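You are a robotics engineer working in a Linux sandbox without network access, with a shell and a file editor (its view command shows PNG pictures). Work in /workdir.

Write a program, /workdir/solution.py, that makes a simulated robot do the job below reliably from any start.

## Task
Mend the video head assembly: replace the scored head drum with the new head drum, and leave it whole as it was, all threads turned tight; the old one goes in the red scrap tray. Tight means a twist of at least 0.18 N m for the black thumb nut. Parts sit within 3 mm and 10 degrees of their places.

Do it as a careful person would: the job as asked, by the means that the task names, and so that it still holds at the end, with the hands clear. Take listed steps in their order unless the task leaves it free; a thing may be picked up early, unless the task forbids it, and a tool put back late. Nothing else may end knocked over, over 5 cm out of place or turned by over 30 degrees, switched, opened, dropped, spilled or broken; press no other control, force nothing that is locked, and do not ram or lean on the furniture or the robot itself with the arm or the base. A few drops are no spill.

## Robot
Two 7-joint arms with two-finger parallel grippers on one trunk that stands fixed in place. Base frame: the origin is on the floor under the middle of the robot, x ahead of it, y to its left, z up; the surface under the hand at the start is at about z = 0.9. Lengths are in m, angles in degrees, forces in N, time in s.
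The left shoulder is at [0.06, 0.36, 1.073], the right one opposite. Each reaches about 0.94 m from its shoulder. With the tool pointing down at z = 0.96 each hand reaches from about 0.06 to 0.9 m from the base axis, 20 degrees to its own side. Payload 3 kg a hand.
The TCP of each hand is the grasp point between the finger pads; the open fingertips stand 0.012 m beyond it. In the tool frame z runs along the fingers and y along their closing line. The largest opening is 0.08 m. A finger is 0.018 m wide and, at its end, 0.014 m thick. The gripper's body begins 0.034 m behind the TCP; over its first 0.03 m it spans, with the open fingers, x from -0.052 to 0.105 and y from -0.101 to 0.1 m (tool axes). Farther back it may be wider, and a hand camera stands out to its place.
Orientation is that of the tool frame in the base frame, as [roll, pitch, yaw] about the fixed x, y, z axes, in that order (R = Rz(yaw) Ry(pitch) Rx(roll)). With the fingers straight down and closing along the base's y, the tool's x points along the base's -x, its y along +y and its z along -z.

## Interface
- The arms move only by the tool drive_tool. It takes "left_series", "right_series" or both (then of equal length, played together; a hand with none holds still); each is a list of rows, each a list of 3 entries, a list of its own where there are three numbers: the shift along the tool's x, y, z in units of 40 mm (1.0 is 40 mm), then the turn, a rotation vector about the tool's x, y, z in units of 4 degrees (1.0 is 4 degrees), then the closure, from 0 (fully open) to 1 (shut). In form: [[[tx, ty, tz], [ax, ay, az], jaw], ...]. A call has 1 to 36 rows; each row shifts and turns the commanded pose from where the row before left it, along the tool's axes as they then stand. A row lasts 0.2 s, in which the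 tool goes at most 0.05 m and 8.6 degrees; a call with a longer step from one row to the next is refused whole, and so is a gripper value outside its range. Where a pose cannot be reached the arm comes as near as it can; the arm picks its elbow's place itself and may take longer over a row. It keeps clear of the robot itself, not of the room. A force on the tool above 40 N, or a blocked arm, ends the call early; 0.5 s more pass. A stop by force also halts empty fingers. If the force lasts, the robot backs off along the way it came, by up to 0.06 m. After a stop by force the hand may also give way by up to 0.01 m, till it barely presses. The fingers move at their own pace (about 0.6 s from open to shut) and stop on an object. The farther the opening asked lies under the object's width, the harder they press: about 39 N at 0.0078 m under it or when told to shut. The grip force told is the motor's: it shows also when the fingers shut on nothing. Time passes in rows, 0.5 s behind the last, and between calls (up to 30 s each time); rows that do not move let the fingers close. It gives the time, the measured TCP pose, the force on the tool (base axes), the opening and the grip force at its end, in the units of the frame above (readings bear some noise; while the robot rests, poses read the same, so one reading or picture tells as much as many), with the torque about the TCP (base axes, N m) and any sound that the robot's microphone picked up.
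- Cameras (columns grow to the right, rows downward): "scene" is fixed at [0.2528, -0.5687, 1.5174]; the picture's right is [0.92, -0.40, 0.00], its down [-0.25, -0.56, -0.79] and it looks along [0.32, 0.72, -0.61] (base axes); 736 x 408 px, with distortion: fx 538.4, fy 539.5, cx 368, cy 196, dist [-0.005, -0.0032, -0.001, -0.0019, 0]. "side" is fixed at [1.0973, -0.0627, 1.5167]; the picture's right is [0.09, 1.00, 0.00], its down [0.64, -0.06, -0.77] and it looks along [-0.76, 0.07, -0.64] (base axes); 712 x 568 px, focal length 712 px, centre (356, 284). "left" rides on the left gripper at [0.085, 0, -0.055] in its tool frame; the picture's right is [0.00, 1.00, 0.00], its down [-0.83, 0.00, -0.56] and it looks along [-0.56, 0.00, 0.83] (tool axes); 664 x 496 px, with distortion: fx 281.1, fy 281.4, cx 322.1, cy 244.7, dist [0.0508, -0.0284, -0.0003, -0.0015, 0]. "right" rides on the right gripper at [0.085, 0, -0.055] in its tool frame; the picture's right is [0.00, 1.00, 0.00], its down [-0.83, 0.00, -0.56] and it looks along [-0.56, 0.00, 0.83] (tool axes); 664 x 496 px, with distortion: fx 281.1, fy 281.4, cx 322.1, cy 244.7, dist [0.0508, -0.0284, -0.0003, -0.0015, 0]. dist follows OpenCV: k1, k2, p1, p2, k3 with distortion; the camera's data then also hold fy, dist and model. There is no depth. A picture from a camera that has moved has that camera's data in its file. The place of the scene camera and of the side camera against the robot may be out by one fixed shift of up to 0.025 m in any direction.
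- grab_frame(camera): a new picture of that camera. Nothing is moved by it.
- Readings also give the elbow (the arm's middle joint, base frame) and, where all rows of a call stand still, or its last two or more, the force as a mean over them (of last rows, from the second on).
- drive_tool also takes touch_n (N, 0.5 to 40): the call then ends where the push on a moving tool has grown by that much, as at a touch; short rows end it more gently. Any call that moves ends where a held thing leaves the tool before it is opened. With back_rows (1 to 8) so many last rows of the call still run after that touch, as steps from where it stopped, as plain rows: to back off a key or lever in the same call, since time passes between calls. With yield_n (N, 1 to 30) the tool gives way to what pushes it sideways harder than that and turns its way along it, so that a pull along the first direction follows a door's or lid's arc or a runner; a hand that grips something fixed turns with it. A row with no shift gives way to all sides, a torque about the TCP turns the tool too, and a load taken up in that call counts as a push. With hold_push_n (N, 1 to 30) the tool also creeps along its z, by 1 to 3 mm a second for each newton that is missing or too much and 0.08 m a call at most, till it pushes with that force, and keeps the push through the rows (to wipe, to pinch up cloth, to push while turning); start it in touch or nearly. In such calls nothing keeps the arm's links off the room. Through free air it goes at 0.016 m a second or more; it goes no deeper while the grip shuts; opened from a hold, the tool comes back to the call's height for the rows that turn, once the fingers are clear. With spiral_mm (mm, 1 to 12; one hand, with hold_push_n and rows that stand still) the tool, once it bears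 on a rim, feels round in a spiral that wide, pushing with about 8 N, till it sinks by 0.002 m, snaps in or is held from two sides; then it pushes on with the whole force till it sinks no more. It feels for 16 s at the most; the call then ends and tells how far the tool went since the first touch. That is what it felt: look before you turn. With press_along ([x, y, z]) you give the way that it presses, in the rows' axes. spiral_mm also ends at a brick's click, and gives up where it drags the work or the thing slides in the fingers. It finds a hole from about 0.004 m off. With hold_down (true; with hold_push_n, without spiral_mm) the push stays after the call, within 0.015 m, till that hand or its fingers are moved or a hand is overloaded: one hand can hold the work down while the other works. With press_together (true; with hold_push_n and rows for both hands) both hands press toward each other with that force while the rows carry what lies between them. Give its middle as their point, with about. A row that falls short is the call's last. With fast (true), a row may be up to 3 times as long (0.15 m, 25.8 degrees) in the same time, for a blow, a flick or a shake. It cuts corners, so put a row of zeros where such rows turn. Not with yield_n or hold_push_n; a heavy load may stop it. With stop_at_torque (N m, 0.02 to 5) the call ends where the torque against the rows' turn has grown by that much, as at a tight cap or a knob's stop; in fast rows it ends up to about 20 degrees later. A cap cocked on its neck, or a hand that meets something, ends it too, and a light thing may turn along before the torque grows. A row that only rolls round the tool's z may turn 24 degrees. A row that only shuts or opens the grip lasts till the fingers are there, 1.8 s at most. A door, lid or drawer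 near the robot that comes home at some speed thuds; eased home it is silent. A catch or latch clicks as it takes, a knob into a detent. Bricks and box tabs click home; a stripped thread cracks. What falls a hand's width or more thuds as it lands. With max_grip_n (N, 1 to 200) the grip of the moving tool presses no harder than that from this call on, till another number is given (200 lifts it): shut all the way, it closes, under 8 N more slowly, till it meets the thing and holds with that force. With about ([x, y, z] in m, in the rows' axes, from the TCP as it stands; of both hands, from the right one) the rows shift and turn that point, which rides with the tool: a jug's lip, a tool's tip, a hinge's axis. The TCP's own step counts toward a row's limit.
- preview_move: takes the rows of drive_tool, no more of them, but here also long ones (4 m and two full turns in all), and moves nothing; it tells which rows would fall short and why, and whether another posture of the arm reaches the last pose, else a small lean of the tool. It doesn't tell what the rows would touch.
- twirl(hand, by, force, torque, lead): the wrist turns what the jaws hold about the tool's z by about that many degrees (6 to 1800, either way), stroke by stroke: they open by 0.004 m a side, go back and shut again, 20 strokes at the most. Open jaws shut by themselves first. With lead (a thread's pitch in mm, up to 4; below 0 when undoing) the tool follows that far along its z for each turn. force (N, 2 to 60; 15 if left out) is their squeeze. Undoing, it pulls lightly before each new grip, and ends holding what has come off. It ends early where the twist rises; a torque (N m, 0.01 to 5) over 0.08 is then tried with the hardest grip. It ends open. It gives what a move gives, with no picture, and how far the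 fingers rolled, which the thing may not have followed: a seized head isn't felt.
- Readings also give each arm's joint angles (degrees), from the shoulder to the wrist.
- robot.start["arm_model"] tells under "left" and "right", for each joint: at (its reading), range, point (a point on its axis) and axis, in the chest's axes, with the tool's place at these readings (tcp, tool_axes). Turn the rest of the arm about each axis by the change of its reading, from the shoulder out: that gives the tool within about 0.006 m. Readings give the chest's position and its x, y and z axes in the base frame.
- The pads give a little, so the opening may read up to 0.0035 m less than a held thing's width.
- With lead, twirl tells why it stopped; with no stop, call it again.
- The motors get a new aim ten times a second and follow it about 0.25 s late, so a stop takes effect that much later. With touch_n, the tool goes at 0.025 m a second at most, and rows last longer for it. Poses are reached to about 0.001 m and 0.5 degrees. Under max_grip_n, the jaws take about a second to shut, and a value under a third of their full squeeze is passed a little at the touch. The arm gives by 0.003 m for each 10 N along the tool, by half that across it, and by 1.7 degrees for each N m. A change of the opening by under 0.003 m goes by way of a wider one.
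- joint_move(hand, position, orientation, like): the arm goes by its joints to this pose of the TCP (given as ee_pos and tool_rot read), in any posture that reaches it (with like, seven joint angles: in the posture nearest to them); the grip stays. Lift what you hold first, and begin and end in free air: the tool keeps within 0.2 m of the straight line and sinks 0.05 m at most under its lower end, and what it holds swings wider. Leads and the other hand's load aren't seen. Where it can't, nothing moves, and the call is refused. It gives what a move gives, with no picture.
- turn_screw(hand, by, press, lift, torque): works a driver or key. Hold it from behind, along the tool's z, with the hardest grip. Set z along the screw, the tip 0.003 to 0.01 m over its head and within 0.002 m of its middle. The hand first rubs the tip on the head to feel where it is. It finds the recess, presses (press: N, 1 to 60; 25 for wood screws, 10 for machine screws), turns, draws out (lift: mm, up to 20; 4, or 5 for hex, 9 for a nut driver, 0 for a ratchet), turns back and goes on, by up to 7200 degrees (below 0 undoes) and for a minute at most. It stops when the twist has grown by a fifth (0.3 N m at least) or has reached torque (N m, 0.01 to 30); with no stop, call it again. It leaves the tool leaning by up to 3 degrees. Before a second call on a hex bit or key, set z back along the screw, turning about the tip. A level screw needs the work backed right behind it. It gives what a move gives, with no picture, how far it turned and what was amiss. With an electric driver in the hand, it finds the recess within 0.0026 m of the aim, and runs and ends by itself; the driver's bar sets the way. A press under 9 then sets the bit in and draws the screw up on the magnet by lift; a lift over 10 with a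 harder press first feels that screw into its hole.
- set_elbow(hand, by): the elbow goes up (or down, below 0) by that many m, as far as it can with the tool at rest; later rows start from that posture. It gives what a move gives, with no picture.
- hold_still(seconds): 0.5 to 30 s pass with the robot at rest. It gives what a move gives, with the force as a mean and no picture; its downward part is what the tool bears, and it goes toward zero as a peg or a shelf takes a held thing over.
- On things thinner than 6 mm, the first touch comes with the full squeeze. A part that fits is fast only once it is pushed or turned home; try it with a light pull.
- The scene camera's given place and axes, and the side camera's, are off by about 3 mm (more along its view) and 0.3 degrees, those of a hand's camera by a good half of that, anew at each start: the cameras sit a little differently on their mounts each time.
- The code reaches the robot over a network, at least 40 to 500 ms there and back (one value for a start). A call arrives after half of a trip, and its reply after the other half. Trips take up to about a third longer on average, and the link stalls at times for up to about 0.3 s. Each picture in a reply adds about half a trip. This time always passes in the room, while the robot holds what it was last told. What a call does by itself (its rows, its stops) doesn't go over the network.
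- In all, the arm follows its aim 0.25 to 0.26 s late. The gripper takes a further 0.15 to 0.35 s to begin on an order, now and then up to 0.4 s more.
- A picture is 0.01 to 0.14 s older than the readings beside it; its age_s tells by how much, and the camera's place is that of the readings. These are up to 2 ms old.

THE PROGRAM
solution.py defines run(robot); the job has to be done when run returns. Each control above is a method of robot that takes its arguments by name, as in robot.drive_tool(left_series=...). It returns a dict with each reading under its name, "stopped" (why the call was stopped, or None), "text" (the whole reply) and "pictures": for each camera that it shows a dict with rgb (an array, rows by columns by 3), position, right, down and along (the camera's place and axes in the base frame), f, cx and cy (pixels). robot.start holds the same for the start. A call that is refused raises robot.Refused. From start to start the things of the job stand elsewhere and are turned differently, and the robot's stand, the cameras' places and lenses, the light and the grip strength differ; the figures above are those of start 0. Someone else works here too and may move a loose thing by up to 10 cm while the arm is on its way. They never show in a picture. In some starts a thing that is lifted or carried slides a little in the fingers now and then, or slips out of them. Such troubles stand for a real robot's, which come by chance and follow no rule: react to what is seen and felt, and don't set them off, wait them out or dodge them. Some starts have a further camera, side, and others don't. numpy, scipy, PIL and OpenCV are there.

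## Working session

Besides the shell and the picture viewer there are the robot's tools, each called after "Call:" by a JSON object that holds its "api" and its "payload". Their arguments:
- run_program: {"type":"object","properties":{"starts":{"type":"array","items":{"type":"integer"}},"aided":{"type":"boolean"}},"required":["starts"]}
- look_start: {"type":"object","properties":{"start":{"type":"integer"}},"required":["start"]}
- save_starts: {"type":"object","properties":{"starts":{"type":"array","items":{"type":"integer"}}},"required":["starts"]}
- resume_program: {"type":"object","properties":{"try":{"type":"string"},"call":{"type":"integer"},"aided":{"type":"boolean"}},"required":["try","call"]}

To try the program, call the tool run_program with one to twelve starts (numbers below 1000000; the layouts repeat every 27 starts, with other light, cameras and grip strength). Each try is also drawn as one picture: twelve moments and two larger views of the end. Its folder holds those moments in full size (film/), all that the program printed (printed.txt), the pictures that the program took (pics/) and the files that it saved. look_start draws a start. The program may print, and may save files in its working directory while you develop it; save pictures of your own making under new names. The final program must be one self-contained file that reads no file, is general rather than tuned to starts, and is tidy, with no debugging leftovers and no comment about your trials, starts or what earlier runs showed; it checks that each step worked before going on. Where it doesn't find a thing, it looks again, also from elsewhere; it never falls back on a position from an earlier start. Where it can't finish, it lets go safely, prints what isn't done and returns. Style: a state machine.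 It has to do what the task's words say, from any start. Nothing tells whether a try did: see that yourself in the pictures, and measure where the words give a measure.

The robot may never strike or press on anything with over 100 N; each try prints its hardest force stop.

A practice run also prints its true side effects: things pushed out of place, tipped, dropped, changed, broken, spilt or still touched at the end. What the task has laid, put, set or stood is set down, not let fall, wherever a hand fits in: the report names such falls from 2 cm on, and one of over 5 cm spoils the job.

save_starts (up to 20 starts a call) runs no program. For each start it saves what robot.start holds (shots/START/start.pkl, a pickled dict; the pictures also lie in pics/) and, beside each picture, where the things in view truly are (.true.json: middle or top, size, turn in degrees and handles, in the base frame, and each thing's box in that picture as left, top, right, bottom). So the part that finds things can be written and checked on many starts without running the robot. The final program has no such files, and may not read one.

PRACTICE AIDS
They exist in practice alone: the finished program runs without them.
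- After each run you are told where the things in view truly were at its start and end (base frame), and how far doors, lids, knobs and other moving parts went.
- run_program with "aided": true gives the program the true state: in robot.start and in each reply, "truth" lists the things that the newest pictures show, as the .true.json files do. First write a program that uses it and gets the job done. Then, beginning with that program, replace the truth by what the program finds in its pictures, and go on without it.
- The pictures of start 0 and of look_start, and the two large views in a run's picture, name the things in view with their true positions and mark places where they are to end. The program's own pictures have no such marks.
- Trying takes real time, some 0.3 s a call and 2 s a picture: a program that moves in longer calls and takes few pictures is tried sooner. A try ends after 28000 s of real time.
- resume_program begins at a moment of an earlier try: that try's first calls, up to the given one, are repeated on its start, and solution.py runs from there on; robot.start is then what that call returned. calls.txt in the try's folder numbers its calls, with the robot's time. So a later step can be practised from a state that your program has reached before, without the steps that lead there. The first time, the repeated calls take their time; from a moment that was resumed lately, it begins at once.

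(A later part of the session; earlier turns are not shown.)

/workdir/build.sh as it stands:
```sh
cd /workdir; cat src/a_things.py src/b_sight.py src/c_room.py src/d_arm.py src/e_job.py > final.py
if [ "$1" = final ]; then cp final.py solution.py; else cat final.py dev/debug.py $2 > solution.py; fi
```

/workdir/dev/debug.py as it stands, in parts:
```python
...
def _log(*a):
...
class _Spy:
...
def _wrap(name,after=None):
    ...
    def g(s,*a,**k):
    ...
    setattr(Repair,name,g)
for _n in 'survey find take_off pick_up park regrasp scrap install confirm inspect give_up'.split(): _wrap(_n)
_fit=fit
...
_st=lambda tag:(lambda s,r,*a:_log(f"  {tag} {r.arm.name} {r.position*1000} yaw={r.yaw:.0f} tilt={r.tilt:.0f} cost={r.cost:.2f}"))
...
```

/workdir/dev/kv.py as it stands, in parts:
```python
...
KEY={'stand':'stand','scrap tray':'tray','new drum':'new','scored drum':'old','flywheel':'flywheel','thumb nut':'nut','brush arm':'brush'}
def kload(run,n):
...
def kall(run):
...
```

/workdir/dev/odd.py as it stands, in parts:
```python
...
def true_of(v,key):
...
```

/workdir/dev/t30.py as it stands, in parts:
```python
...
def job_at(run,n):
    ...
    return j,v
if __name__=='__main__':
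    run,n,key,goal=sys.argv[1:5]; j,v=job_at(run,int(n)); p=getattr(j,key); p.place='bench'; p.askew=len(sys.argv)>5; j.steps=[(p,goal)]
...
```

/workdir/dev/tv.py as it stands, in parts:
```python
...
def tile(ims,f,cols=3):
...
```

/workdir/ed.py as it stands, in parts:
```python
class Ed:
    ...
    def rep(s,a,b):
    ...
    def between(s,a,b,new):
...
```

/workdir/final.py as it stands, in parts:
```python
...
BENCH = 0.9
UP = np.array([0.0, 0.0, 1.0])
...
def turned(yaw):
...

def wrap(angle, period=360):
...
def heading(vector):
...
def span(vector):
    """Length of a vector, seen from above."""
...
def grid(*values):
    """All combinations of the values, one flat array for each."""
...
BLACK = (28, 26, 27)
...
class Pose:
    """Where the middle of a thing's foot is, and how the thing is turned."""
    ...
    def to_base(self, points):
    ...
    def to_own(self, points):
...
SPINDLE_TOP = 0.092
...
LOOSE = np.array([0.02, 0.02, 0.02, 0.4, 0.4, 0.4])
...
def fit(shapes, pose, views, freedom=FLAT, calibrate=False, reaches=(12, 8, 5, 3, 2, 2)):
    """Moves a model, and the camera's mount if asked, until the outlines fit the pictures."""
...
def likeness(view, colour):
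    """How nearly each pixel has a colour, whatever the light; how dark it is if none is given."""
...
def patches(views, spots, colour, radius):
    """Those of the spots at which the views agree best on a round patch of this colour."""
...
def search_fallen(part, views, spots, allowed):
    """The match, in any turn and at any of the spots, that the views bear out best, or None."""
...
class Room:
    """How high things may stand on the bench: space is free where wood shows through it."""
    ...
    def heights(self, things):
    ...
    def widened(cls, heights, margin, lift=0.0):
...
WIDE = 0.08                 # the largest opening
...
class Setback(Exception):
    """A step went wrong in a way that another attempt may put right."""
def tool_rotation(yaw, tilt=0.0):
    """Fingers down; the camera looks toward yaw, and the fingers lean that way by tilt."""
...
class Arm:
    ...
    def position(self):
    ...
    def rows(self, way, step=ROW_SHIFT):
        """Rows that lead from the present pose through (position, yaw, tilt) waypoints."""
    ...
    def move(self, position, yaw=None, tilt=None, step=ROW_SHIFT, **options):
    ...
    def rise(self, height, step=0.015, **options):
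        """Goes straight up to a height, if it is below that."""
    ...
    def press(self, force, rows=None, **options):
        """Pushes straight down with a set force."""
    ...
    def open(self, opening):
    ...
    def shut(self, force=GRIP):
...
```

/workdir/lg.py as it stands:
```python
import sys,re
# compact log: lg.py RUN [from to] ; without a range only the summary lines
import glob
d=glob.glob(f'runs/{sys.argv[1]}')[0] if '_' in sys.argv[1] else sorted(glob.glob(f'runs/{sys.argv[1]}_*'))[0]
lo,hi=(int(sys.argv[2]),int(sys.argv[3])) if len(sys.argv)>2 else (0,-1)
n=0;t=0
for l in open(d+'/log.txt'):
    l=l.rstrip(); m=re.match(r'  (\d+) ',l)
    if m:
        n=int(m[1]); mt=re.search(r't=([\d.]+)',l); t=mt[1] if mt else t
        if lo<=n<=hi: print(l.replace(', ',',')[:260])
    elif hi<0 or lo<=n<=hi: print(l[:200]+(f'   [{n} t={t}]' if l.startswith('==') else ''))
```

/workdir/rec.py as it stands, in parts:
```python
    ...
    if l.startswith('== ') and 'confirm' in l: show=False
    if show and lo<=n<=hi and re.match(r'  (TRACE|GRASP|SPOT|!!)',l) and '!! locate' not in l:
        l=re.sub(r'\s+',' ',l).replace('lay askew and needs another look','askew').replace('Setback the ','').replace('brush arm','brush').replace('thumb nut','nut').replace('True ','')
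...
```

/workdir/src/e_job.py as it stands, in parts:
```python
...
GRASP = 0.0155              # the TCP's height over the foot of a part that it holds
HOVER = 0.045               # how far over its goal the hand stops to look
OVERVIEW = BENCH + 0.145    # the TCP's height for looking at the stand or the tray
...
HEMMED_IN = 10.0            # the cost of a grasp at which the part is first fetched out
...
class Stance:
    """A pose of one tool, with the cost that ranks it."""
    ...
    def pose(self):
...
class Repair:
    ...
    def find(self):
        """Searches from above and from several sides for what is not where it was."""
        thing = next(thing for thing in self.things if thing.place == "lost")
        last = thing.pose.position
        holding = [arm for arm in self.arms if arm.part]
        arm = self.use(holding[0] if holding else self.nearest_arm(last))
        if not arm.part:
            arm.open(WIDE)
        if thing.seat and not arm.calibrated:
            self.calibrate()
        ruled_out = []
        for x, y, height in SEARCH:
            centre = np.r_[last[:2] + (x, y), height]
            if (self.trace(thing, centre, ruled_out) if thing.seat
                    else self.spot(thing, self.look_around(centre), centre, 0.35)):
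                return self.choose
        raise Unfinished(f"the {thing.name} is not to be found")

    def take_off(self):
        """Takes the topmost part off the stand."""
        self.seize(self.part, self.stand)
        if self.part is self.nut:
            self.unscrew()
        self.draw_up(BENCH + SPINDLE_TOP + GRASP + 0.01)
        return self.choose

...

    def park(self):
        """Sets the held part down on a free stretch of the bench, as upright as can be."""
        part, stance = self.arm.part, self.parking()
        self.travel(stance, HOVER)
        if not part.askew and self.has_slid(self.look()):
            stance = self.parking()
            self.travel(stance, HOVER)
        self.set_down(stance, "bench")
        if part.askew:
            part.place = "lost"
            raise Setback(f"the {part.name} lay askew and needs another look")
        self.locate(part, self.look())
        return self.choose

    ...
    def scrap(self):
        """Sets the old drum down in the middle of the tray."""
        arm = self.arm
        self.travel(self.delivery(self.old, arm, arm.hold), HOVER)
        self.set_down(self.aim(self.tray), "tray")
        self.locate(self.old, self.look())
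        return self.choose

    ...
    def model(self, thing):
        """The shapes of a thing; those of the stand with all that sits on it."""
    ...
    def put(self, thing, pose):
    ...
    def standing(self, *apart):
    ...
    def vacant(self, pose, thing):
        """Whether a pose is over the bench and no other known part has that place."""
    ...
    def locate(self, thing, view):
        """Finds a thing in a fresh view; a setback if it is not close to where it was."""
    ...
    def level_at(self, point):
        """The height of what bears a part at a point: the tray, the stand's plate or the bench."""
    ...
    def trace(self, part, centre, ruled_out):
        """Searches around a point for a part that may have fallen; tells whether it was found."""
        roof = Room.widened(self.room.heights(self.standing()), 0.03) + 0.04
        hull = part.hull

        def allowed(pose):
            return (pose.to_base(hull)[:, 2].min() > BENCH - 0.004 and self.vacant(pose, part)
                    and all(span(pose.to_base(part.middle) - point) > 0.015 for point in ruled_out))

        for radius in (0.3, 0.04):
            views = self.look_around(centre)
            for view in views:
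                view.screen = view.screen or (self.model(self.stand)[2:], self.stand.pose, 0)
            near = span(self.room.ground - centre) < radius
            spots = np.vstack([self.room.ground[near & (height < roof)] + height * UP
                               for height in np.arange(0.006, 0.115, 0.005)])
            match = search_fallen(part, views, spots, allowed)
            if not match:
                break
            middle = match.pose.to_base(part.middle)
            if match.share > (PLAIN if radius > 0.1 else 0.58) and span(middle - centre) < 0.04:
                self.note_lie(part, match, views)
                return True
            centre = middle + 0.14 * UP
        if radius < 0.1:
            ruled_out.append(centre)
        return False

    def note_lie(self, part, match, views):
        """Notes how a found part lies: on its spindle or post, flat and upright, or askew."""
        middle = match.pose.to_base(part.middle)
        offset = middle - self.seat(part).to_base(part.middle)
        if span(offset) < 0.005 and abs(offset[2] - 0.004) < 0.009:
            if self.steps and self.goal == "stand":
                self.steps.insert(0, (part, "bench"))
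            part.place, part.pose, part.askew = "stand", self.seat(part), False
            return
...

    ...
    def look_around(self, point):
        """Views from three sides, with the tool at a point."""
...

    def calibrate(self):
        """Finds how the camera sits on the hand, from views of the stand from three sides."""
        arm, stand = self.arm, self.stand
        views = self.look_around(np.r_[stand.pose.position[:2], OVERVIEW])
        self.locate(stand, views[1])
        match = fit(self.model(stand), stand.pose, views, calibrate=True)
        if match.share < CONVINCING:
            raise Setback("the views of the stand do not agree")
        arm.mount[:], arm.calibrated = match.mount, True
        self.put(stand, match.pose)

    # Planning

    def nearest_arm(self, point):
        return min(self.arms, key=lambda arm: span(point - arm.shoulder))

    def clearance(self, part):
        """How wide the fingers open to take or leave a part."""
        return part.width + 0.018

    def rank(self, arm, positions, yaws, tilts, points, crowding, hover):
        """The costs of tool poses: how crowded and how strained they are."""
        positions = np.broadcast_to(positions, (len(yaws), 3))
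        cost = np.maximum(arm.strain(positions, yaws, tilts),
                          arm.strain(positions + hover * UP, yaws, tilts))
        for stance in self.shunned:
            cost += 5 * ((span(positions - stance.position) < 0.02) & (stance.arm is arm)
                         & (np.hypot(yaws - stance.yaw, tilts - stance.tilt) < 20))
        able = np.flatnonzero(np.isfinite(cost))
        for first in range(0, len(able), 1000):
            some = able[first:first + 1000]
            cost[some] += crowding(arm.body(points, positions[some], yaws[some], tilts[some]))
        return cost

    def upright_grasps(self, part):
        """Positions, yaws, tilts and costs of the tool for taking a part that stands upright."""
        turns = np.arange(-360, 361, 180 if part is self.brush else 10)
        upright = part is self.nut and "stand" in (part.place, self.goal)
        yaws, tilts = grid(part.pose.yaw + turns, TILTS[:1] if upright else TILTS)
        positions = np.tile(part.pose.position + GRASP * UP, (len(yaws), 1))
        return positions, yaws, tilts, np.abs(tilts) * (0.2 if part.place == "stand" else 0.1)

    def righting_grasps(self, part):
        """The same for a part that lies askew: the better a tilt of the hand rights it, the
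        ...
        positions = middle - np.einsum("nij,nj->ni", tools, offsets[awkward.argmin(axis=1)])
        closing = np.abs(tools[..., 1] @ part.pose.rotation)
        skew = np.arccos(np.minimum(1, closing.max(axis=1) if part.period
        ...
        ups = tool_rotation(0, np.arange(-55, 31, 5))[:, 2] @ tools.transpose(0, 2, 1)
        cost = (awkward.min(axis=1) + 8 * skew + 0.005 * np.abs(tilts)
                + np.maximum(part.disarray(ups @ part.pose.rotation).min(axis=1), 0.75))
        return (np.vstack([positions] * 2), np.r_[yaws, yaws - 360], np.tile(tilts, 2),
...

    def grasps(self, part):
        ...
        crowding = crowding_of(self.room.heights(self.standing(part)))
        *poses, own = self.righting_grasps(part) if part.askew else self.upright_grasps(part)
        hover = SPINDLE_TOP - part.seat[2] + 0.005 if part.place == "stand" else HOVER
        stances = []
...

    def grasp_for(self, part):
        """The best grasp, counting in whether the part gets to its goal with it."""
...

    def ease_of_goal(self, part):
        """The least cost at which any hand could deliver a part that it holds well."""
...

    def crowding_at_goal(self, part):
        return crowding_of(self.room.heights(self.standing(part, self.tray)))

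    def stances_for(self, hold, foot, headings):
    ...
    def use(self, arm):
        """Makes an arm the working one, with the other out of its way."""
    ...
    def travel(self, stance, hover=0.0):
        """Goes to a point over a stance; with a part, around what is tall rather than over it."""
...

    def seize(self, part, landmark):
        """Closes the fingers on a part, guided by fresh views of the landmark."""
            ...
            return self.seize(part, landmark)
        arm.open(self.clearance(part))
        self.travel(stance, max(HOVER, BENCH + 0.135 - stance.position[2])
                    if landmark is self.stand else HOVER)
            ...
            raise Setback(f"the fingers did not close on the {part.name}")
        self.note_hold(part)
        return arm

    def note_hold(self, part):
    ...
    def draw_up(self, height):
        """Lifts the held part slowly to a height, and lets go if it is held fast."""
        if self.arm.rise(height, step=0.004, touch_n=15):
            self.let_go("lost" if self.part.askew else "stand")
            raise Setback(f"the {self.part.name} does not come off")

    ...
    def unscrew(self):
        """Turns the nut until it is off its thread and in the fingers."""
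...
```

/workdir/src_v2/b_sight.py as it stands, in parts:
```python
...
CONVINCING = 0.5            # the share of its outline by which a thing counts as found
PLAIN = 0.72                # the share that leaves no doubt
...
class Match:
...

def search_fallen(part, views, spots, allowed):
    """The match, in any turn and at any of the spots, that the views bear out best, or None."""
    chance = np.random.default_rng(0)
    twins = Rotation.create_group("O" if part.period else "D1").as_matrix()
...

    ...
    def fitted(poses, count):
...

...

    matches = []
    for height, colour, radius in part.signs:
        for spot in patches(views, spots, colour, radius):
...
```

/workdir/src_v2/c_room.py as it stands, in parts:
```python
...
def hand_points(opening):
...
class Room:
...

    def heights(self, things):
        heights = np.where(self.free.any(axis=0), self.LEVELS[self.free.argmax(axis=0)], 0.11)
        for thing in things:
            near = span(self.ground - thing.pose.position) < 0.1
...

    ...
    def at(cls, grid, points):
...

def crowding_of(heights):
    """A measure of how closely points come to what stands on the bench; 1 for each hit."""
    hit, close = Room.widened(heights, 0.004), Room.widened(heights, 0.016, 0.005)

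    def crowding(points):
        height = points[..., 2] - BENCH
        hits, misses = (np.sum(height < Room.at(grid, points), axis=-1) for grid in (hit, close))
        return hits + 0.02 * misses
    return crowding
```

View /workdir/v/a.png

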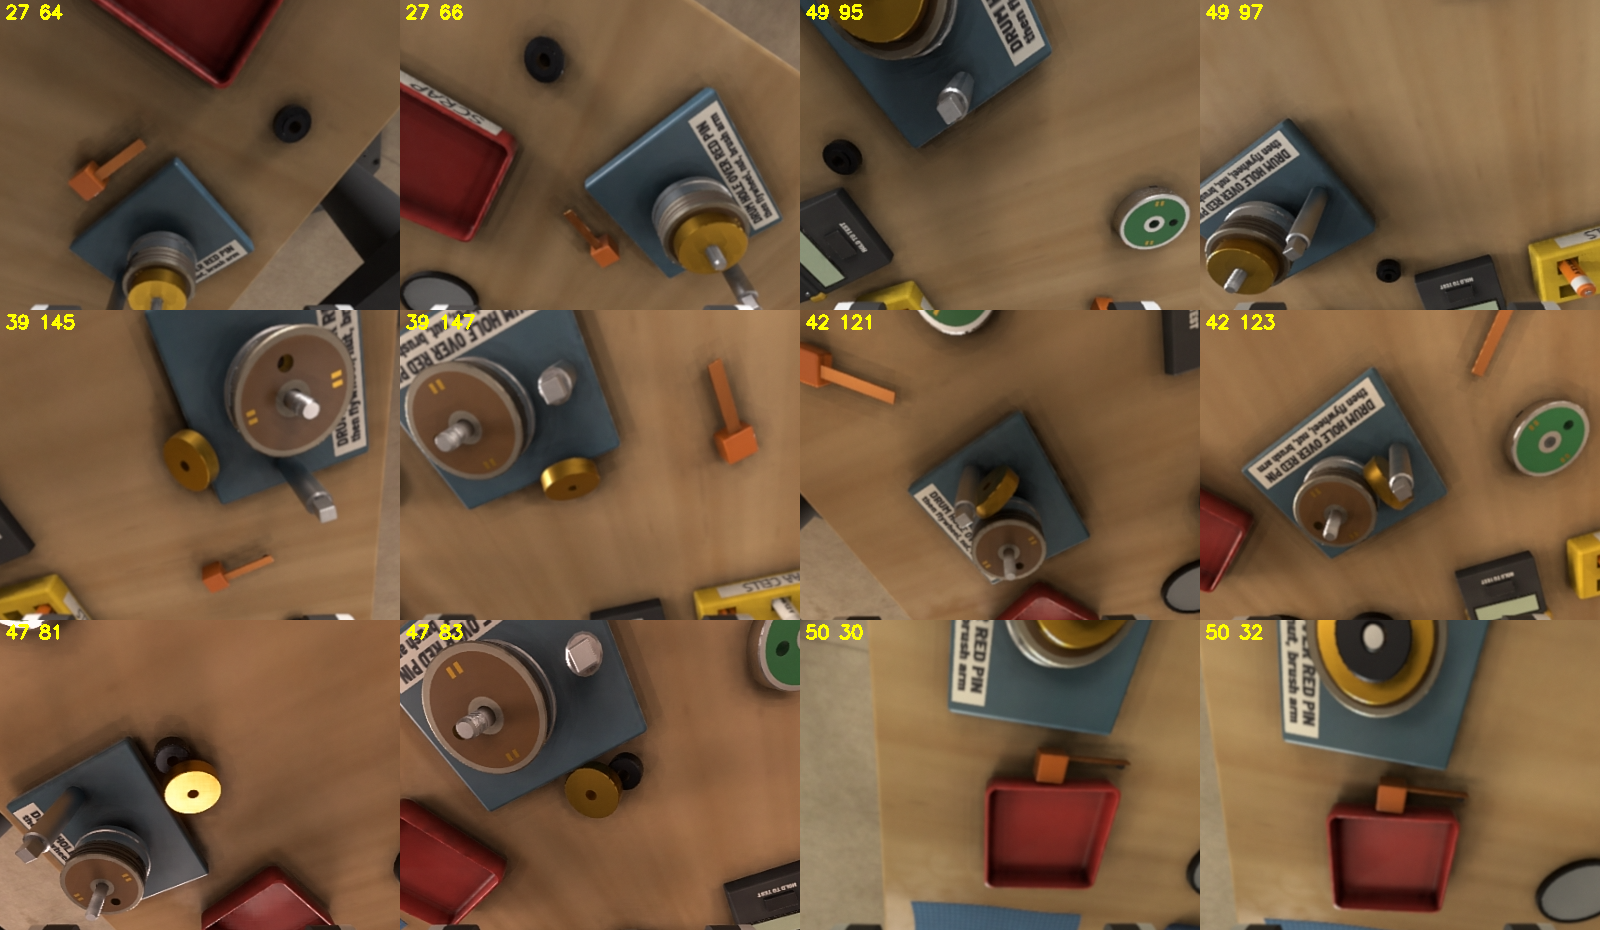

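```bash
cd /workdir && cat > dev/t31.py <<'E'
# replay one search: t31.py RUN KEY N1 N2 N3
exec(open('dev/t30.py').read().split("if __name__")[0])
run,key=sys.argv[1:3]; ns=list(map(int,sys.argv[3:])); j,v=job_at(run,ns[-1]); p=getattr(j,key); p.place='lost'; j.steps=[(p,'bench')]
vs=[kload(run,n) for n in ns]; x=next(filter(None,(true_of(v,key) for v in vs))); print(x['centre'],x['tilt'],j.room.edge)
for v in vs: v.screen=(j.model(j.stand)[2:],j.stand.pose,0)
c=np.array(x['centre']); T=Pose(c+0.007*UP,np.diag([1.,-1,-1]))
m=fit(p.shapes,T,vs,LOOSE,reaches=(12,7,4,2)); print('from truth',m.share,m.shown,m.pose.position,m.pose.lean)
for v in vs: m=fit(p.shapes,T,[v]); print('  one',round(m.share,2),m.shown)
roof = Room.widened(j.room.heights(j.standing()), 0.03) + 0.04
near = span(j.room.ground - vs[0].tool.position) < 0.3
spots = np.vstack([j.room.ground[near & (h < roof)] + h * UP for h in np.arange(0.006, 0.115, 0.005)])
for s in patches(vs,spots,BLACK,0.0125): print(s*1000,np.linalg.norm(s-c)*1000)
tile([np.uint8(255*likeness(v,BLACK))[...,None].repeat(3,2) for v in vs],'v/a.png',3)
E
python3 dev/t31.py 025_start27 nut 62 64 66 2>&1 | tail -12;  python3 - <<'E'
exec(open('/workdir/dev/kv.py').read())
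print(kall('025_start27')[10:22],kall('025_start49')[22:34])
E
```

```text
Traceback (most recent call last):
  File "/workdir/dev/t31.py", line 4, in <module>
    vs=[kload(run,n) for n in ns]; x=next(filter(None,(true_of(v,key) for v in vs))); print(x['centre'],x['tilt'],j.room.edge)
        ~~~~~^^^^^^^
  File "<string>", line 7, in kload
IndexError: list index out of range
[33, 35, 37, 39, 41, 43, 45, 48, 64, 66, 68, 71] [103, 105, 107, 109, 111, 113, 115, 117, 119, 121, 123, 125]
```

```bash
cd /workdir && python3 dev/t31.py 025_start27 nut 64 66 68 2>&1 | tail -12; python3 dev/t31.py 025_start49 nut 95 97 99 2>&1 | tail -12; grep -E "FALLEN" runs/025_start27/log.txt | head -6; grep -E "FALLEN" runs/025_start49/log.txt | sed -n 6,9p
```

```text
[0.557, -0.157, 0.907] 180 0.49200000000000016
from truth 0.9166666666666666 204 [ 0.6 -0.2  0.9] 172.0284966765415
  one 0.99 68
  one 0.97 68
  one 0.82 68
[ 556. -160.  906.] 3.316624790354859
[ 560. -156.  926.] 19.261360284258302
[804. 124. 906.] 374.12698379026426
[796. 112. 916.] 359.94860744278566
[628. -32. 971.] 157.3594611073646
[0.776, 0.079, 0.907] 180 0.48800000000000016
from truth 0.9953051643192489 213 [0.8 0.1 0.9] 173.2115163576255
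  one 1.0 68
  one 1.0 69
  one 1.0 68
[772.  80. 911.] 5.744562646537853
[760.  84. 926.] 25.33771891863974
[800. 112. 906.] 40.816663263917995
[828. 132. 966.] 94.83670175623004
[800. 172. 906.] 96.05206921248585
  FALLEN 0.93/458 err=[ 1.  -0.2 -2.1] yaw=-0.5 lean=2.0/0
  FALLEN 0.93/454 err=[ 0.6 -0.4 -1.6] yaw=-0.3 lean=2.3/0
  FALLEN None
  FALLEN 0.75/68 err=[ 65.2 187.2  13.6] yaw=-1.1 lean=83.9/180
  FALLEN None
  FALLEN 0.59/158 err=[245.7 218.2  -0.8] yaw=33.9 lean=17.0/180
  FALLEN 0.50/216 err=[27.2 31.3  5.4] yaw=35.9 lean=136.9/180
  FALLEN None
  FALLEN 0.54/134 err=[ 14.1 419.1  60.6] yaw=117.8 lean=29.1/180
  FALLEN 0.50/237 err=[ 18.6 416.4  58.8] yaw=-179.0 lean=90.1/180
```

View /workdir/v/a.png

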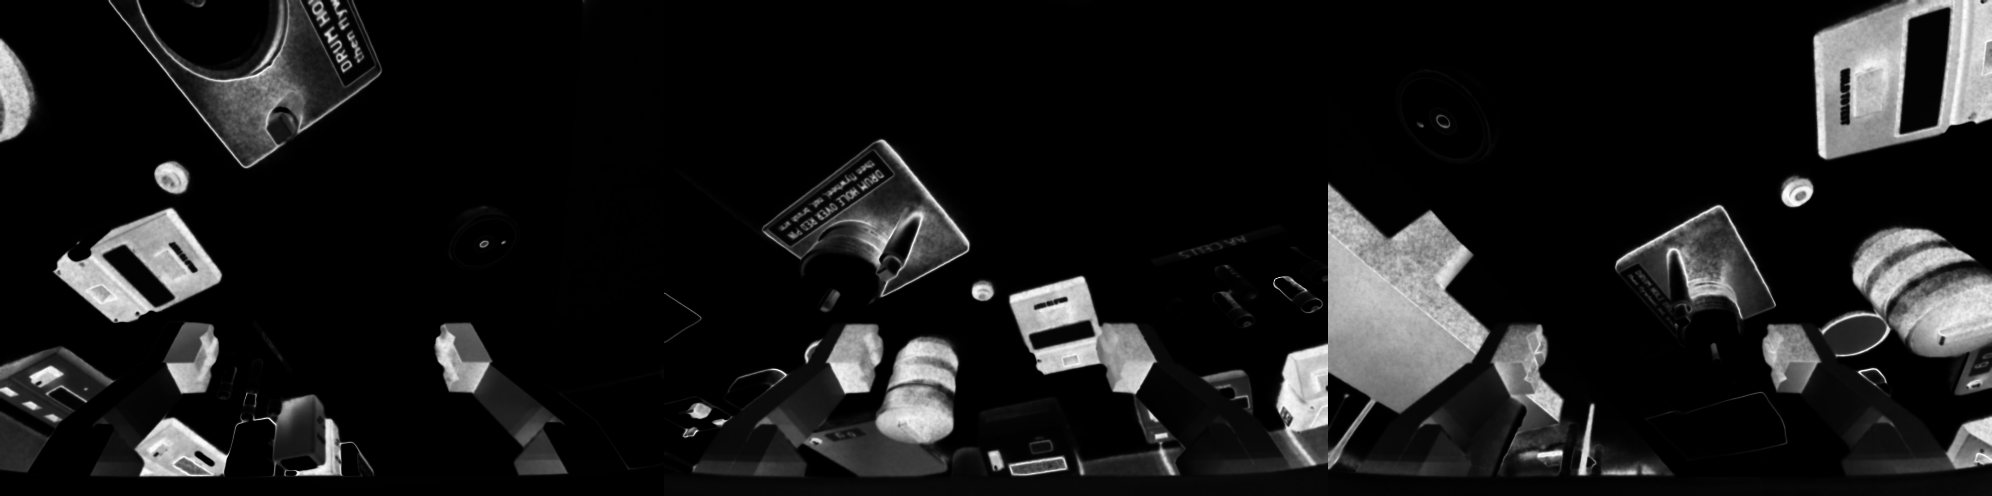

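```bash
cd /workdir && cat >> dev/t31.py <<'E'
m=fit(p.shapes,T,vs,LOOSE,reaches=(12,7,4,2)); print('lowest',(m.pose.to_base(p.hull)[:,2].min()-BENCH)*1000, 'middle err',(m.pose.to_base(p.middle)-T.to_base(p.middle))*1000)
for tol in (0.004,0.008):
    m=search_fallen(p,vs,spots,lambda pose:pose.to_base(p.hull)[:,2].min()>BENCH-tol and j.vacant(pose,p)); print(tol,m and (round(m.share,2),(m.pose.to_base(p.middle)-c)*1000,m.pose.lean))
E
python3 dev/t31.py 025_start27 nut 64 66 68 2>&1 | tail -3; python3 dev/t31.py 025_start49 nut 95 97 99 2>&1 | tail -3
```

```text
lowest -3.070860294961064 middle err [ 0.3 -0.1 -1.7]
0.004 None
0.008 (np.float64(0.93), array([ 0.3, -0.1, -3.1]), np.float64(10.990889290223652))
lowest -1.033155250131812 middle err [0.4 0.4 0.1]
0.004 (np.float64(1.0), array([ 0.3,  0.4, -1.3]), np.float64(172.8631980541251))
0.008 (np.float64(1.0), array([ 0.3,  0.4, -1.3]), np.float64(172.8631980541251))
```

```bash
cd /workdir && python3 lg.py 025_start49 92 112 | grep -v drive | cut -c1-130; python3 dev/t31.py 025_start49 nut 101 103 105 2>&1 | tail -13
```

```text
  95 look left
  97 look left
  99 look left
  FALLEN 1.00/216 err=[0.4 0.3 0.3] yaw=125.5 lean=172.9/180
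  101 look left
  103 look left
  105 look left
  FALLEN None
  TRACE False thumb nut lost askew=False err=[-105.3   47.8   78. ] yaw=5.3 lean=0.5/180 at=[-113.2   15.5   86.6]
  107 look left
  109 look left
  111 look left
  FALLEN 0.50/216 err=[27.2 31.3  5.4] yaw=35.9 lean=136.9/180
[0.776, 0.079, 0.907] 180 0.48800000000000016
from truth 0.946078431372549 204 [0.8 0.1 0.9] 178.34969538819632
  one 0.94 68
  one 1.0 68
  one 1.0 68
[776.  80. 916.] 9.055385138137506
[800. 112. 911.] 41.00000000000089
[800. 172. 911.] 96.13012014972297
[704.  24. 931.] 93.72833082905015
[768.  72. 931.] 26.248809496813063
lowest -0.06281216754688845 middle err [-0.1  0.1 -0. ]
0.004 (np.float64(0.66), array([-85.5, -50.7,  18.9]), np.float64(105.83072307987327))
0.008 (np.float64(0.95), array([ 0.2,  0.2, -1.2]), np.float64(154.93988200907125))
```

```bash
cd /workdir && python3 - <<'E'
from ed import Ed
with Ed('src/c_room.py') as e:
    e.between('def crowding_of(heights):','    return crowding\n','''def crowding_of(heights):
    """A measure of how closely points come to what stands on the bench: 1 for each that may
    graze it, and more for each that hits it."""
    zones = ((heights, 2), (Room.widened(heights, 0.004), 1),
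             (Room.widened(heights, 0.016, 0.005), 0.02))

    def crowding(points):
        height = points[..., 2] - BENCH
        return sum(weight * np.sum(height < Room.at(zone, points), axis=-1) for zone, weight in zones)
''')
    e.rep('''    def heights(self, things):
        heights = np.where(self.free.any(axis=0), self.LEVELS[self.free.argmax(axis=0)], 0.11)
''','''    def heights(self, things, highest=0.11):
        """The height of the things on each cell, and of the surroundings up to the highest."""
        heights = np.where(self.free.any(axis=0), self.LEVELS[self.free.argmax(axis=0)], highest)
        heights = np.minimum(heights, highest)
''')
with Ed('src/b_sight.py') as e:
    e.rep('''def search_fallen(part, views, spots, allowed):
    """The match, in any turn and at any of the spots, that the views bear out best, or None."""
''','''def search_fallen(part, views, spots, allowed, guesses):
    """The match that the views bear out best, among the guessed poses and all turns at the
    spots; or None."""
''')
    e.rep('''    matches = []
    for height, colour, radius in part.signs:''','''    matches = fitted(guesses, len(guesses))
    for height, colour, radius in part.signs:''')
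with Ed('src/e_job.py') as e:
    e.between('''        roof = Room.widened(self.room.heights(self.standing()), 0.03) + 0.04''','''    def note_lie(''','''        roof = Room.widened(self.room.heights(self.standing(), 0.012), 0.03)
        hull, guesses = part.hull, []

        def allowed(pose):
            middle, lowest = pose.to_base(part.middle), pose.to_base(hull)[:, 2].min() - BENCH
            return (-0.008 < lowest < Room.at(roof, middle) + 0.015 and self.vacant(pose, part)
                    and all(span(middle - point) > 0.015 for point in ruled_out))

        for radius in (0.3, 0.04):
            views = self.look_around(centre)
            for view in views:
                view.screen = view.screen or (self.model(self.stand)[2:], self.stand.pose, 0)
            near = span(self.room.ground - centre) < radius
            spots = np.vstack([self.room.ground[near & (height < roof + 0.04)] + height * UP
                               for height in np.arange(0.006, 0.115, 0.005)])
            match = search_fallen(part, views, spots, allowed, guesses)
            if not match:
                break
            middle = match.pose.to_base(part.middle)
            if match.share > (PLAIN if radius > 0.1 else 0.58) and span(middle - centre) < 0.04:
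                self.note_lie(part, match, views)
                return True
            centre, guesses = middle + 0.14 * UP, [match.pose]
        if radius < 0.1:
            ruled_out.append(centre)
        return False

''')
    e.between('''    def take_off(self):''','''    def park(self):''','''    def calibrate(self):
        """Finds how the camera sits on the hand, from views of the stand from three sides."""
        arm, stand = self.arm, self.stand
        arm.open(WIDE)
        views = self.look_around(np.r_[stand.pose.position[:2], OVERVIEW])
        self.locate(stand, views[1])
        match = fit(self.model(stand), stand.pose, views, calibrate=True)
        if match.share < CONVINCING:
            raise Setback("the views of the stand do not agree")
        arm.mount[:], arm.calibrated = match.mount, True
        self.put(stand, match.pose)
        return self.choose

    def take_off(self):
        """Takes the topmost part off the stand."""
        stance = self.grasp_for(self.part)
        if not self.use(stance.arm).calibrated:
            return self.calibrate
        self.seize(stance, self.stand)
        if self.part is self.nut:
            self.unscrew()
        self.draw_up(BENCH + SPINDLE_TOP + GRASP + 0.01)
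        return self.choose

    def pick_up(self):
        """Lifts the part from where it lies."""
        part, stance = self.part, self.grasp_for(self.part)
        if not self.use(stance.arm).calibrated:
            return self.calibrate
        if part.askew and (stance.cost > 3 * HEMMED_IN or any(
                span(other.position - stance.position) < 0.03 for other in self.shunned)):
            return self.nudge
        self.seize(stance, part)
        if part.askew:
            self.draw_up(self.arm.position[2] + HOVER)
        else:
            self.arm.rise(self.arm.position[2] + HOVER)
        return self.choose

    def nudge(self):
        """Drags a part that the fingers cannot get around into the open, under their tips."""
        stance, shift = self.way_out(self.part)
        arm = self.use(stance.arm)
        arm.shut()
        self.travel(stance, HOVER)
        self.part.place, self.shunned = "lost", []
        if arm.move(stance.position - 0.004 * UP, step=0.003, touch_n=3):
            arm.press(4, arm.rows([(arm.position + shift, arm.yaw, arm.tilt)], 0.003), touch_n=12)
        arm.rise(stance.position[2] + HOVER)
        raise Setback(f"the {self.part.name} was hemmed in")

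''')
    e.between('''    def calibrate(self):
        """Finds how the camera sits on the hand, from views of the stand from three sides."""
        arm, stand = self.arm, self.stand
        views =''','''    # Planning''','')
    e.rep('''        if not arm.part:
            arm.open(WIDE)
        if thing.seat and not arm.calibrated:
            self.calibrate()
''','''        if thing.seat and not arm.calibrated:
            return self.calibrate
        if not arm.part:
            arm.open(WIDE)
''')
    e.between('''    def seize(self, part, landmark):''','''        arm.open(self.clearance(part))
        self.travel(stance, max(''','''    def seize(self, stance, landmark):
        """Closes the fingers on the part, guided by fresh views of the landmark."""
        arm, part = stance.arm, self.part
''')
    e.rep('''        self.note_hold(part)
        return arm
''','''        self.note_hold(part)
''')
    e.rep('''        if self.arm.rise(height, step=0.004, touch_n=15):
''','''        arm = self.arm
        if arm.rise(height, step=0.004, touch_n=15):
            self.shunned.append(Stance(arm, arm.position, arm.yaw, arm.tilt))
''')
    e.between('''    def righting_grasps(self, part):''','''        closing = np.abs(tools[..., 1] @ part.pose.rotation)''','''    def righting_grasps(self, part, crowding):
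        """The same for a part that lies askew: the better a tilt of the hand rights it, the
        cheaper. The fingers may take it off its middle, and even by its corners."""
        axes = part.pose.rotation.T
        level = axes[np.abs(axes[:, 2]).argmin() if part.period else 2]
        yaws, tilts = grid(np.arange(heading(level) % 6, 360, 6), range(-55, 31, 5))
        middle, tools = part.pose.to_base(part.middle), tool_rotation(yaws, tilts)
        hull, hand = (part.pose.to_base(part.hull) - middle) @ tools, hand_points(self.clearance(part))
        tips, lowest = hand[hand[:, 2] > 0] @ tools.transpose(0, 2, 1), (hand @ tools[:, 2].T).min(0)

        def awkwardness(offset):
            """The cost of having the part's middle at this point of the tool's frame."""
            positions = middle - tools @ offset
            x, y, z = np.moveaxis(hull + offset, -1, 0)
            beside = np.abs(y) - self.clearance(part) / 2
            in_the_way = ((np.abs(x) < 0.0105) & (beside > -0.003) & (beside < 0.018) & (z < 0.0135)
                          | (np.abs(x) < 0.027) & (z < -0.031))
            return (60 * np.linalg.norm(offset) + 10 * in_the_way.any(axis=1)
                    + crowding(tips + positions[:, None])
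                    + np.where(positions[:, 2] + lowest > self.level_at(middle) + 0.001, 0, np.inf))

        offsets = np.column_stack(grid((0, -0.004, 0.004, -0.008, 0.008, -0.0105, 0.0105), [0],
                                       np.arange(0, 0.013, 0.002)))
        awkward = np.column_stack([awkwardness(offset) for offset in offsets])
        positions = middle - np.einsum("nij,nj->ni", tools, offsets[awkward.argmin(axis=1)])
''')
    e.rep('''        cost = (awkward.min(axis=1) + 8 * skew + 0.005 * np.abs(tilts)
''','''        cost = (awkward.min(axis=1) - crowding(tips + positions[:, None]) + 8 * skew
                + 0.005 * np.abs(tilts)
''')
    e.rep('''        *poses, own = self.righting_grasps(part) if part.askew else self.upright_grasps(part)
''','''        *poses, own = (self.righting_grasps(part, crowding) if part.askew
                       else self.upright_grasps(part))
''')
    e.rep('''    def ease_of_goal(self, part):''','''    def way_out(self, part):
        """The stance with the fingertips on a part, and the shift that drags it into the open."""
        crowding = crowding_of(self.room.heights(self.standing(part)))
        hull, middle = part.pose.to_base(part.hull), part.pose.to_base(part.middle)
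        shift = min((0.04 * turned(angle)[:, 0] for angle in range(0, 360, 15)), key=lambda shift: (
            sum(crowding(hull + share * shift) for share in (0.25, 0.5, 0.75, 1))
            - 200 * span(middle + shift - self.stand.pose.position)
            + 2000 * max(self.room.edge + 0.06 - middle[0] - shift[0], 0)))
        yaws, tilts = grid(range(-360, 361, 10), (0, 15, -15, 30, -30))
        positions = middle + 0.006 * UP - 0.012 * tool_rotation(yaws, tilts)[..., 2]
        stances = []
        for arm in self.arms:
            cost = 0.03 * np.abs(tilts) + (arm is not self.arm) + sum(
                self.rank(arm, positions + share * shift, yaws, tilts, hand_points(0), crowding, HOVER)
                for share in (0, 0.5, 1))
            stances += [Stance(arm, *pose) for pose in zip(positions, yaws, tilts, cost)]
        return min(stances, key=lambda stance: stance.cost), shift

    def ease_of_goal(self, part):''')
E
sed -i "s/for _n in 'survey find take_off pick_up /for _n in 'survey find take_off pick_up nudge /" dev/debug.py
cat >> dev/debug.py <<'E'
_wrap('way_out',lambda s,r,*a:(_st('NUDGE')(s,r[0]),_log(f'  NUDGE shift {r[1]*1000}')))
E
sed -i 's/(TRACE|GRASP|SPOT|!!)/(TRACE|GRASP|SPOT|NUDGE|!!)/' rec.py
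sh build.sh
cat > dev/t32.py <<'E'
exec(open('dev/t30.py').read().split("if __name__")[0])
for run,n,key in (('025_start39',160,'flywheel'),('025_start42',135,'flywheel'),('025_start47',100,'flywheel'),('025_start50',44,'brush'),('022_start27',363,'brush'),('022_start38',395,'nut')):
    n=max(m for m in kall(run) if m<=n); j,v=job_at(run,n); p=getattr(j,key); p.place='bench'; p.askew=True; j.steps=[(p,'bench')]
    t0=time.time(); g=j.grasp_for(p); mid=p.pose.to_base(p.middle); t1=time.time()-t0
    s,sh=j.way_out(p); S=j.stand.pose
    print(run,key,'at',S.to_own(mid)*1000,f'lean={p.pose.lean:.0f} | grasp {g.arm.name} off={(g.position-mid)@S.rotation*1000} yaw={wrap(g.yaw-S.yaw):.0f} tilt={g.tilt} c={g.cost:.1f} t={t1:.0f}',f'| nudge {sh@S.rotation*1000} yaw={wrap(s.yaw-S.yaw):.0f} tilt={s.tilt} c={s.cost:.1f} t={time.time()-t0-t1:.0f}')
E
python3 dev/t32.py
```

```text
025_start39 flywheel at [-25.2  62.6  17. ] lean=42 | grasp left off=[ 0.2  6.  11.1] yaw=-92 tilt=10 c=2.8 t=1 | nudge [-16.4  36.5   0. ] yaw=-76 tilt=0 c=0.5 t=0
025_start42 flywheel at [-36.6   9.9  39.3] lean=89 | grasp left off=[-11.8  10.4   2.4] yaw=138 tilt=-40 c=12.1 t=1 | nudge [-12.5  38.    0. ] yaw=48 tilt=0 c=149.9 t=0
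025_start47 flywheel at [-15.9  77.   11.7] lean=12 | grasp left off=[ 4.3  9.6 10. ] yaw=-114 tilt=0 c=8.2 t=1 | nudge [21.  34.1  0. ] yaw=-112 tilt=-15 c=30.6 t=0
025_start50 brush at [86.9 21.3 12.8] lean=88 | grasp right off=[ 1.1  0.  15.9] yaw=1 tilt=-45 c=8.9 t=1 | nudge [-9.1 38.9  0. ] yaw=-162 tilt=0 c=7.6 t=0
022_start27 brush at [-1.  86.7 10.5] lean=0 | grasp left off=[-5.1  9.7  5.1] yaw=-62 tilt=5 c=3.5 t=1 | nudge [ 3.5 39.8  0. ] yaw=-125 tilt=0 c=1.2 t=0
022_start38 nut at [-77.8 -65.8  11.8] lean=90 | grasp left off=[-0.1 -0.1  2. ] yaw=37 tilt=5 c=3.4 t=1 | nudge [-34.4 -20.5   0. ] yaw=31 tilt=0 c=0.6 t=0
```

```bash
cd /workdir; ls; wc -l src/*; cat build.sh; cat dev/x_drop2.py; cat dev/debug.py
```

```text
an.py
build.sh
cams.py
crop.py
dev
ed.py
final.py
final_v1.py
fing.py
lg.py
mont.py
ov.py
pics
rec.py
runs
shots
solution.py
src
src_v1
src_v2
start0
summ.py
v
  245 src/a_things.py
  385 src/b_sight.py
  105 src/c_room.py
  189 src/d_arm.py
  909 src/e_job.py
 1833 total
cd /workdir; cat src/a_things.py src/b_sight.py src/c_room.py src/d_arm.py src/e_job.py > final.py
if [ "$1" = final ]; then cp final.py solution.py; else cat final.py dev/debug.py $2 > solution.py; fi

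# practice only: the fingers are opened on the way, to exercise the recovery
_travel=Repair.travel; _I=dict(n={},rng=None)
def _dropping(j,stance,hover=0.0):
    arm=stance.arm; part=arm.part
    if _I['rng'] is None: _I['rng']=np.random.default_rng(int(abs(j.robot.start['left_ee_pos'][0])*1e6)+1)
    rng=_I['rng']
    if not part or part.askew or _I['n'].get(part.name,0)>=1 or sum(_I['n'].values())>=4 or rng.random()>(0.7 if part is not j.flywheel and part is not j.old else 0.3): return _travel(j,stance,hover)
    drive=arm.drive
    def cut(rows,**o):
        p=arm.position.copy(); R=arm.pose.rotation; ps=[]
        for r in rows:
            p=p+R@np.array(r[0])*0.04; R=R@Rotation.from_rotvec(np.array(r[1])*4,degrees=True).as_matrix(); ps.append(p)
        ps=np.array(ps); d=span(ps-j.stand.pose.position); ok=np.flatnonzero((d>0.025)&(d<0.11))
        if not len(ok) or not arm.part or span(ps[-1]-ps[0])<0.04: return drive(rows,**o)
        k=max(rng.choice(ok)-2,0); jaw=1-(part.width+0.02)/0.08
        out=[[r[0],r[1],jaw if i>=k else 1.0] for i,r in enumerate(rows[:k+5])]
        arm.part=None; arm.jaw=jaw; drive(out,**o); _I['n'][part.name]=1
        part.pose=arm.pose.carrying(arm.hold); part.place='lost'
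        raise Setback(f'INJECTED drop of the {part.name}')
    arm.drive=cut
    try: return _travel(j,stance,hover)
    finally: del arm.drive
Repair.travel=_dropping


# DEBUG
import pickle as _pk, time as _tm, traceback as _tb
np.set_printoptions(precision=1,suppress=True,linewidth=200)
_L=open('log.txt','w'); _S=dict(n=0,job=None)
_N={'stand':'video head stand','scrap tray':'red scrap tray','new drum':'new head drum','scored drum':'scored head drum','flywheel':'brass flywheel disc','thumb nut':'black thumb nut','brush arm':'orange brush arm'}
def _log(*a):
    print(*a,file=_L,flush=True)
class _Spy:
    def __init__(s,r): s.r=r; s.start=r.start; s.Refused=r.Refused; s.truth=None
    def __getattr__(s,name):
        def f(**kw):
            r=getattr(s.r,name)(**kw); _S['n']+=1
            if name=='grab_frame':
                s.truth=r.get('truth'); j=_S['job']; h=kw['camera']; p=dict(r['pictures'][h]); p['rgb']=cv2.imencode('.png',p['rgb'])[1]
                a=[a for a in j.arms if a.name==h][0]
                _pk.dump((p,{k:v for k,v in a.readings.items() if k not in('pictures','truth','arm_model')},s.truth,a.mount.copy(),{t.name:(t.place,t.pose and (t.pose.position,t.pose.rotation)) for t in j.things}),open(f"k_{_S['n']:03d}{h[0]}.pkl",'wb'))
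                _log(f"  {_S['n']} look {h}")
                return r
            h='left' if 'left_series' in kw or kw.get('hand')=='left' else 'right'
            if name=='hold_still': h=_S['job'].arm.name
            extra=[l[:200] for l in r['text'].split('\n') if l and not l.startswith(('left_','right_','time_s','chest','left joints allow','right joints allow','stops so far','truth'))]
            o={k:(len(v) if 'series' in k else v) for k,v in kw.items() if k!='hand'}
            _log(f"  {_S['n']} t={r.get('time_s')} {name[:5]} {' '.join(f'{k[:5]}={v}' for k,v in o.items())} p={r[h+'_ee_pos']} r={r[h+'_tool_rot']} F={r[h+'_wrist_force']} w={r[h+'_gripper_width']}",' | '.join(extra))
            return r
        return f
def _diff(j,t,pose=None):
    pose=pose or t.pose
    for x in j.robot.truth or []:
        if x['name']==_N[t.name] and 'centre' in x and 'tilt' in x:
            c={'stand':[-0.003,0,0.046],'brush arm':[0.0235,0,0.01],'scrap tray':[0,0,0.012],'thumb nut':[0,0,0.007]}.get(t.name,[0,0,t.height/2])
            return f"err={(pose.to_base(c)-x['centre'])*1000} yaw={wrap(pose.yaw-x['yaw'],t.period or 360):.1f} lean={pose.lean:.1f}/{x['tilt']}"
    return 'no truth'
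def _wrap(name,after=None):
    f=getattr(Repair,name)
    def g(s,*a,**k):
        t0=_tm.process_time()
        if not after: _log(f"== {name} {s.part.name if s.steps and s.part else ''}")
        try: r=f(s,*a,**k)
        except Exception as e:
            _log(f"  !! {name}: {type(e).__name__} {e}")
            if not isinstance(e,(Setback,Unfinished)): _log(_tb.format_exc())
            raise
        if after:
            try: after(s,r,*a)
            except Exception as e: _log(f"  (hook {name} failed: {e})")
        return r
    setattr(Repair,name,g)
for _n in 'survey find take_off pick_up nudge park regrasp scrap install confirm inspect give_up'.split(): _wrap(_n)
_fit=fit
def fit(*a,**k):
    m=_fit(*a,**k); _S['m']=m; return m
_wrap('locate',lambda s,r,t,v:_log(f"  LOC {t.name} {_S['m'].share:.2f}/{_S['m'].shown} {_diff(s,t)}"))
_wrap('calibrate',lambda s,r:_log(f"  CAL {_S['m'].share:.2f} {s.arm.mount[:3]*1000} {_diff(s,s.stand)} edge={s.room.edge:.3f}"))
_wrap('has_slid',lambda s,r,v:_log(f"  HOLD {r} {s.arm.part.name} believed {_diff(s,s.arm.part)} last {_S['m'].share:.2f}/{_S['m'].shown} {_diff(s,s.arm.part,_S['m'].pose)}"))
_wrap('trace',lambda s,r,t,*a:_log(f"  TRACE {r} {t.name} {t.place} askew={t.askew} {_diff(s,t)} at={s.stand.pose.to_own(t.pose.to_base(t.middle))*1000}"))
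_sf=search_fallen
def search_fallen(p,*a):
    m=_sf(p,*a); _log('  FALLEN',m and f"{m.share:.2f}/{m.shown} {_diff(_S['job'],p,m.pose)}"); return m
_wrap('sits_on_stand',lambda s,r,t,v,*a:a or _log(f"  SITS {t.name} {r} {_S['m'].share:.2f}/{_S['m'].shown} {_diff(s,t,_S['m'].pose)}"))
_st=lambda tag:(lambda s,r,*a:_log(f"  {tag} {r.arm.name} {r.position*1000} yaw={r.yaw:.0f} tilt={r.tilt:.0f} cost={r.cost:.2f}"))
_wrap('grasp_for',_st('GRASP')); _wrap('parking',_st('SPOT')); _wrap('aim',_st('GOAL'))
def run(robot):
    j=_S['job']=Repair(_Spy(robot)); j.run(); _log('cpu',_tm.process_time())
_wrap('way_out',lambda s,r,*a:(_st('NUDGE')(s,r[0]),_log(f'  NUDGE shift {r[1]*1000}')))
```

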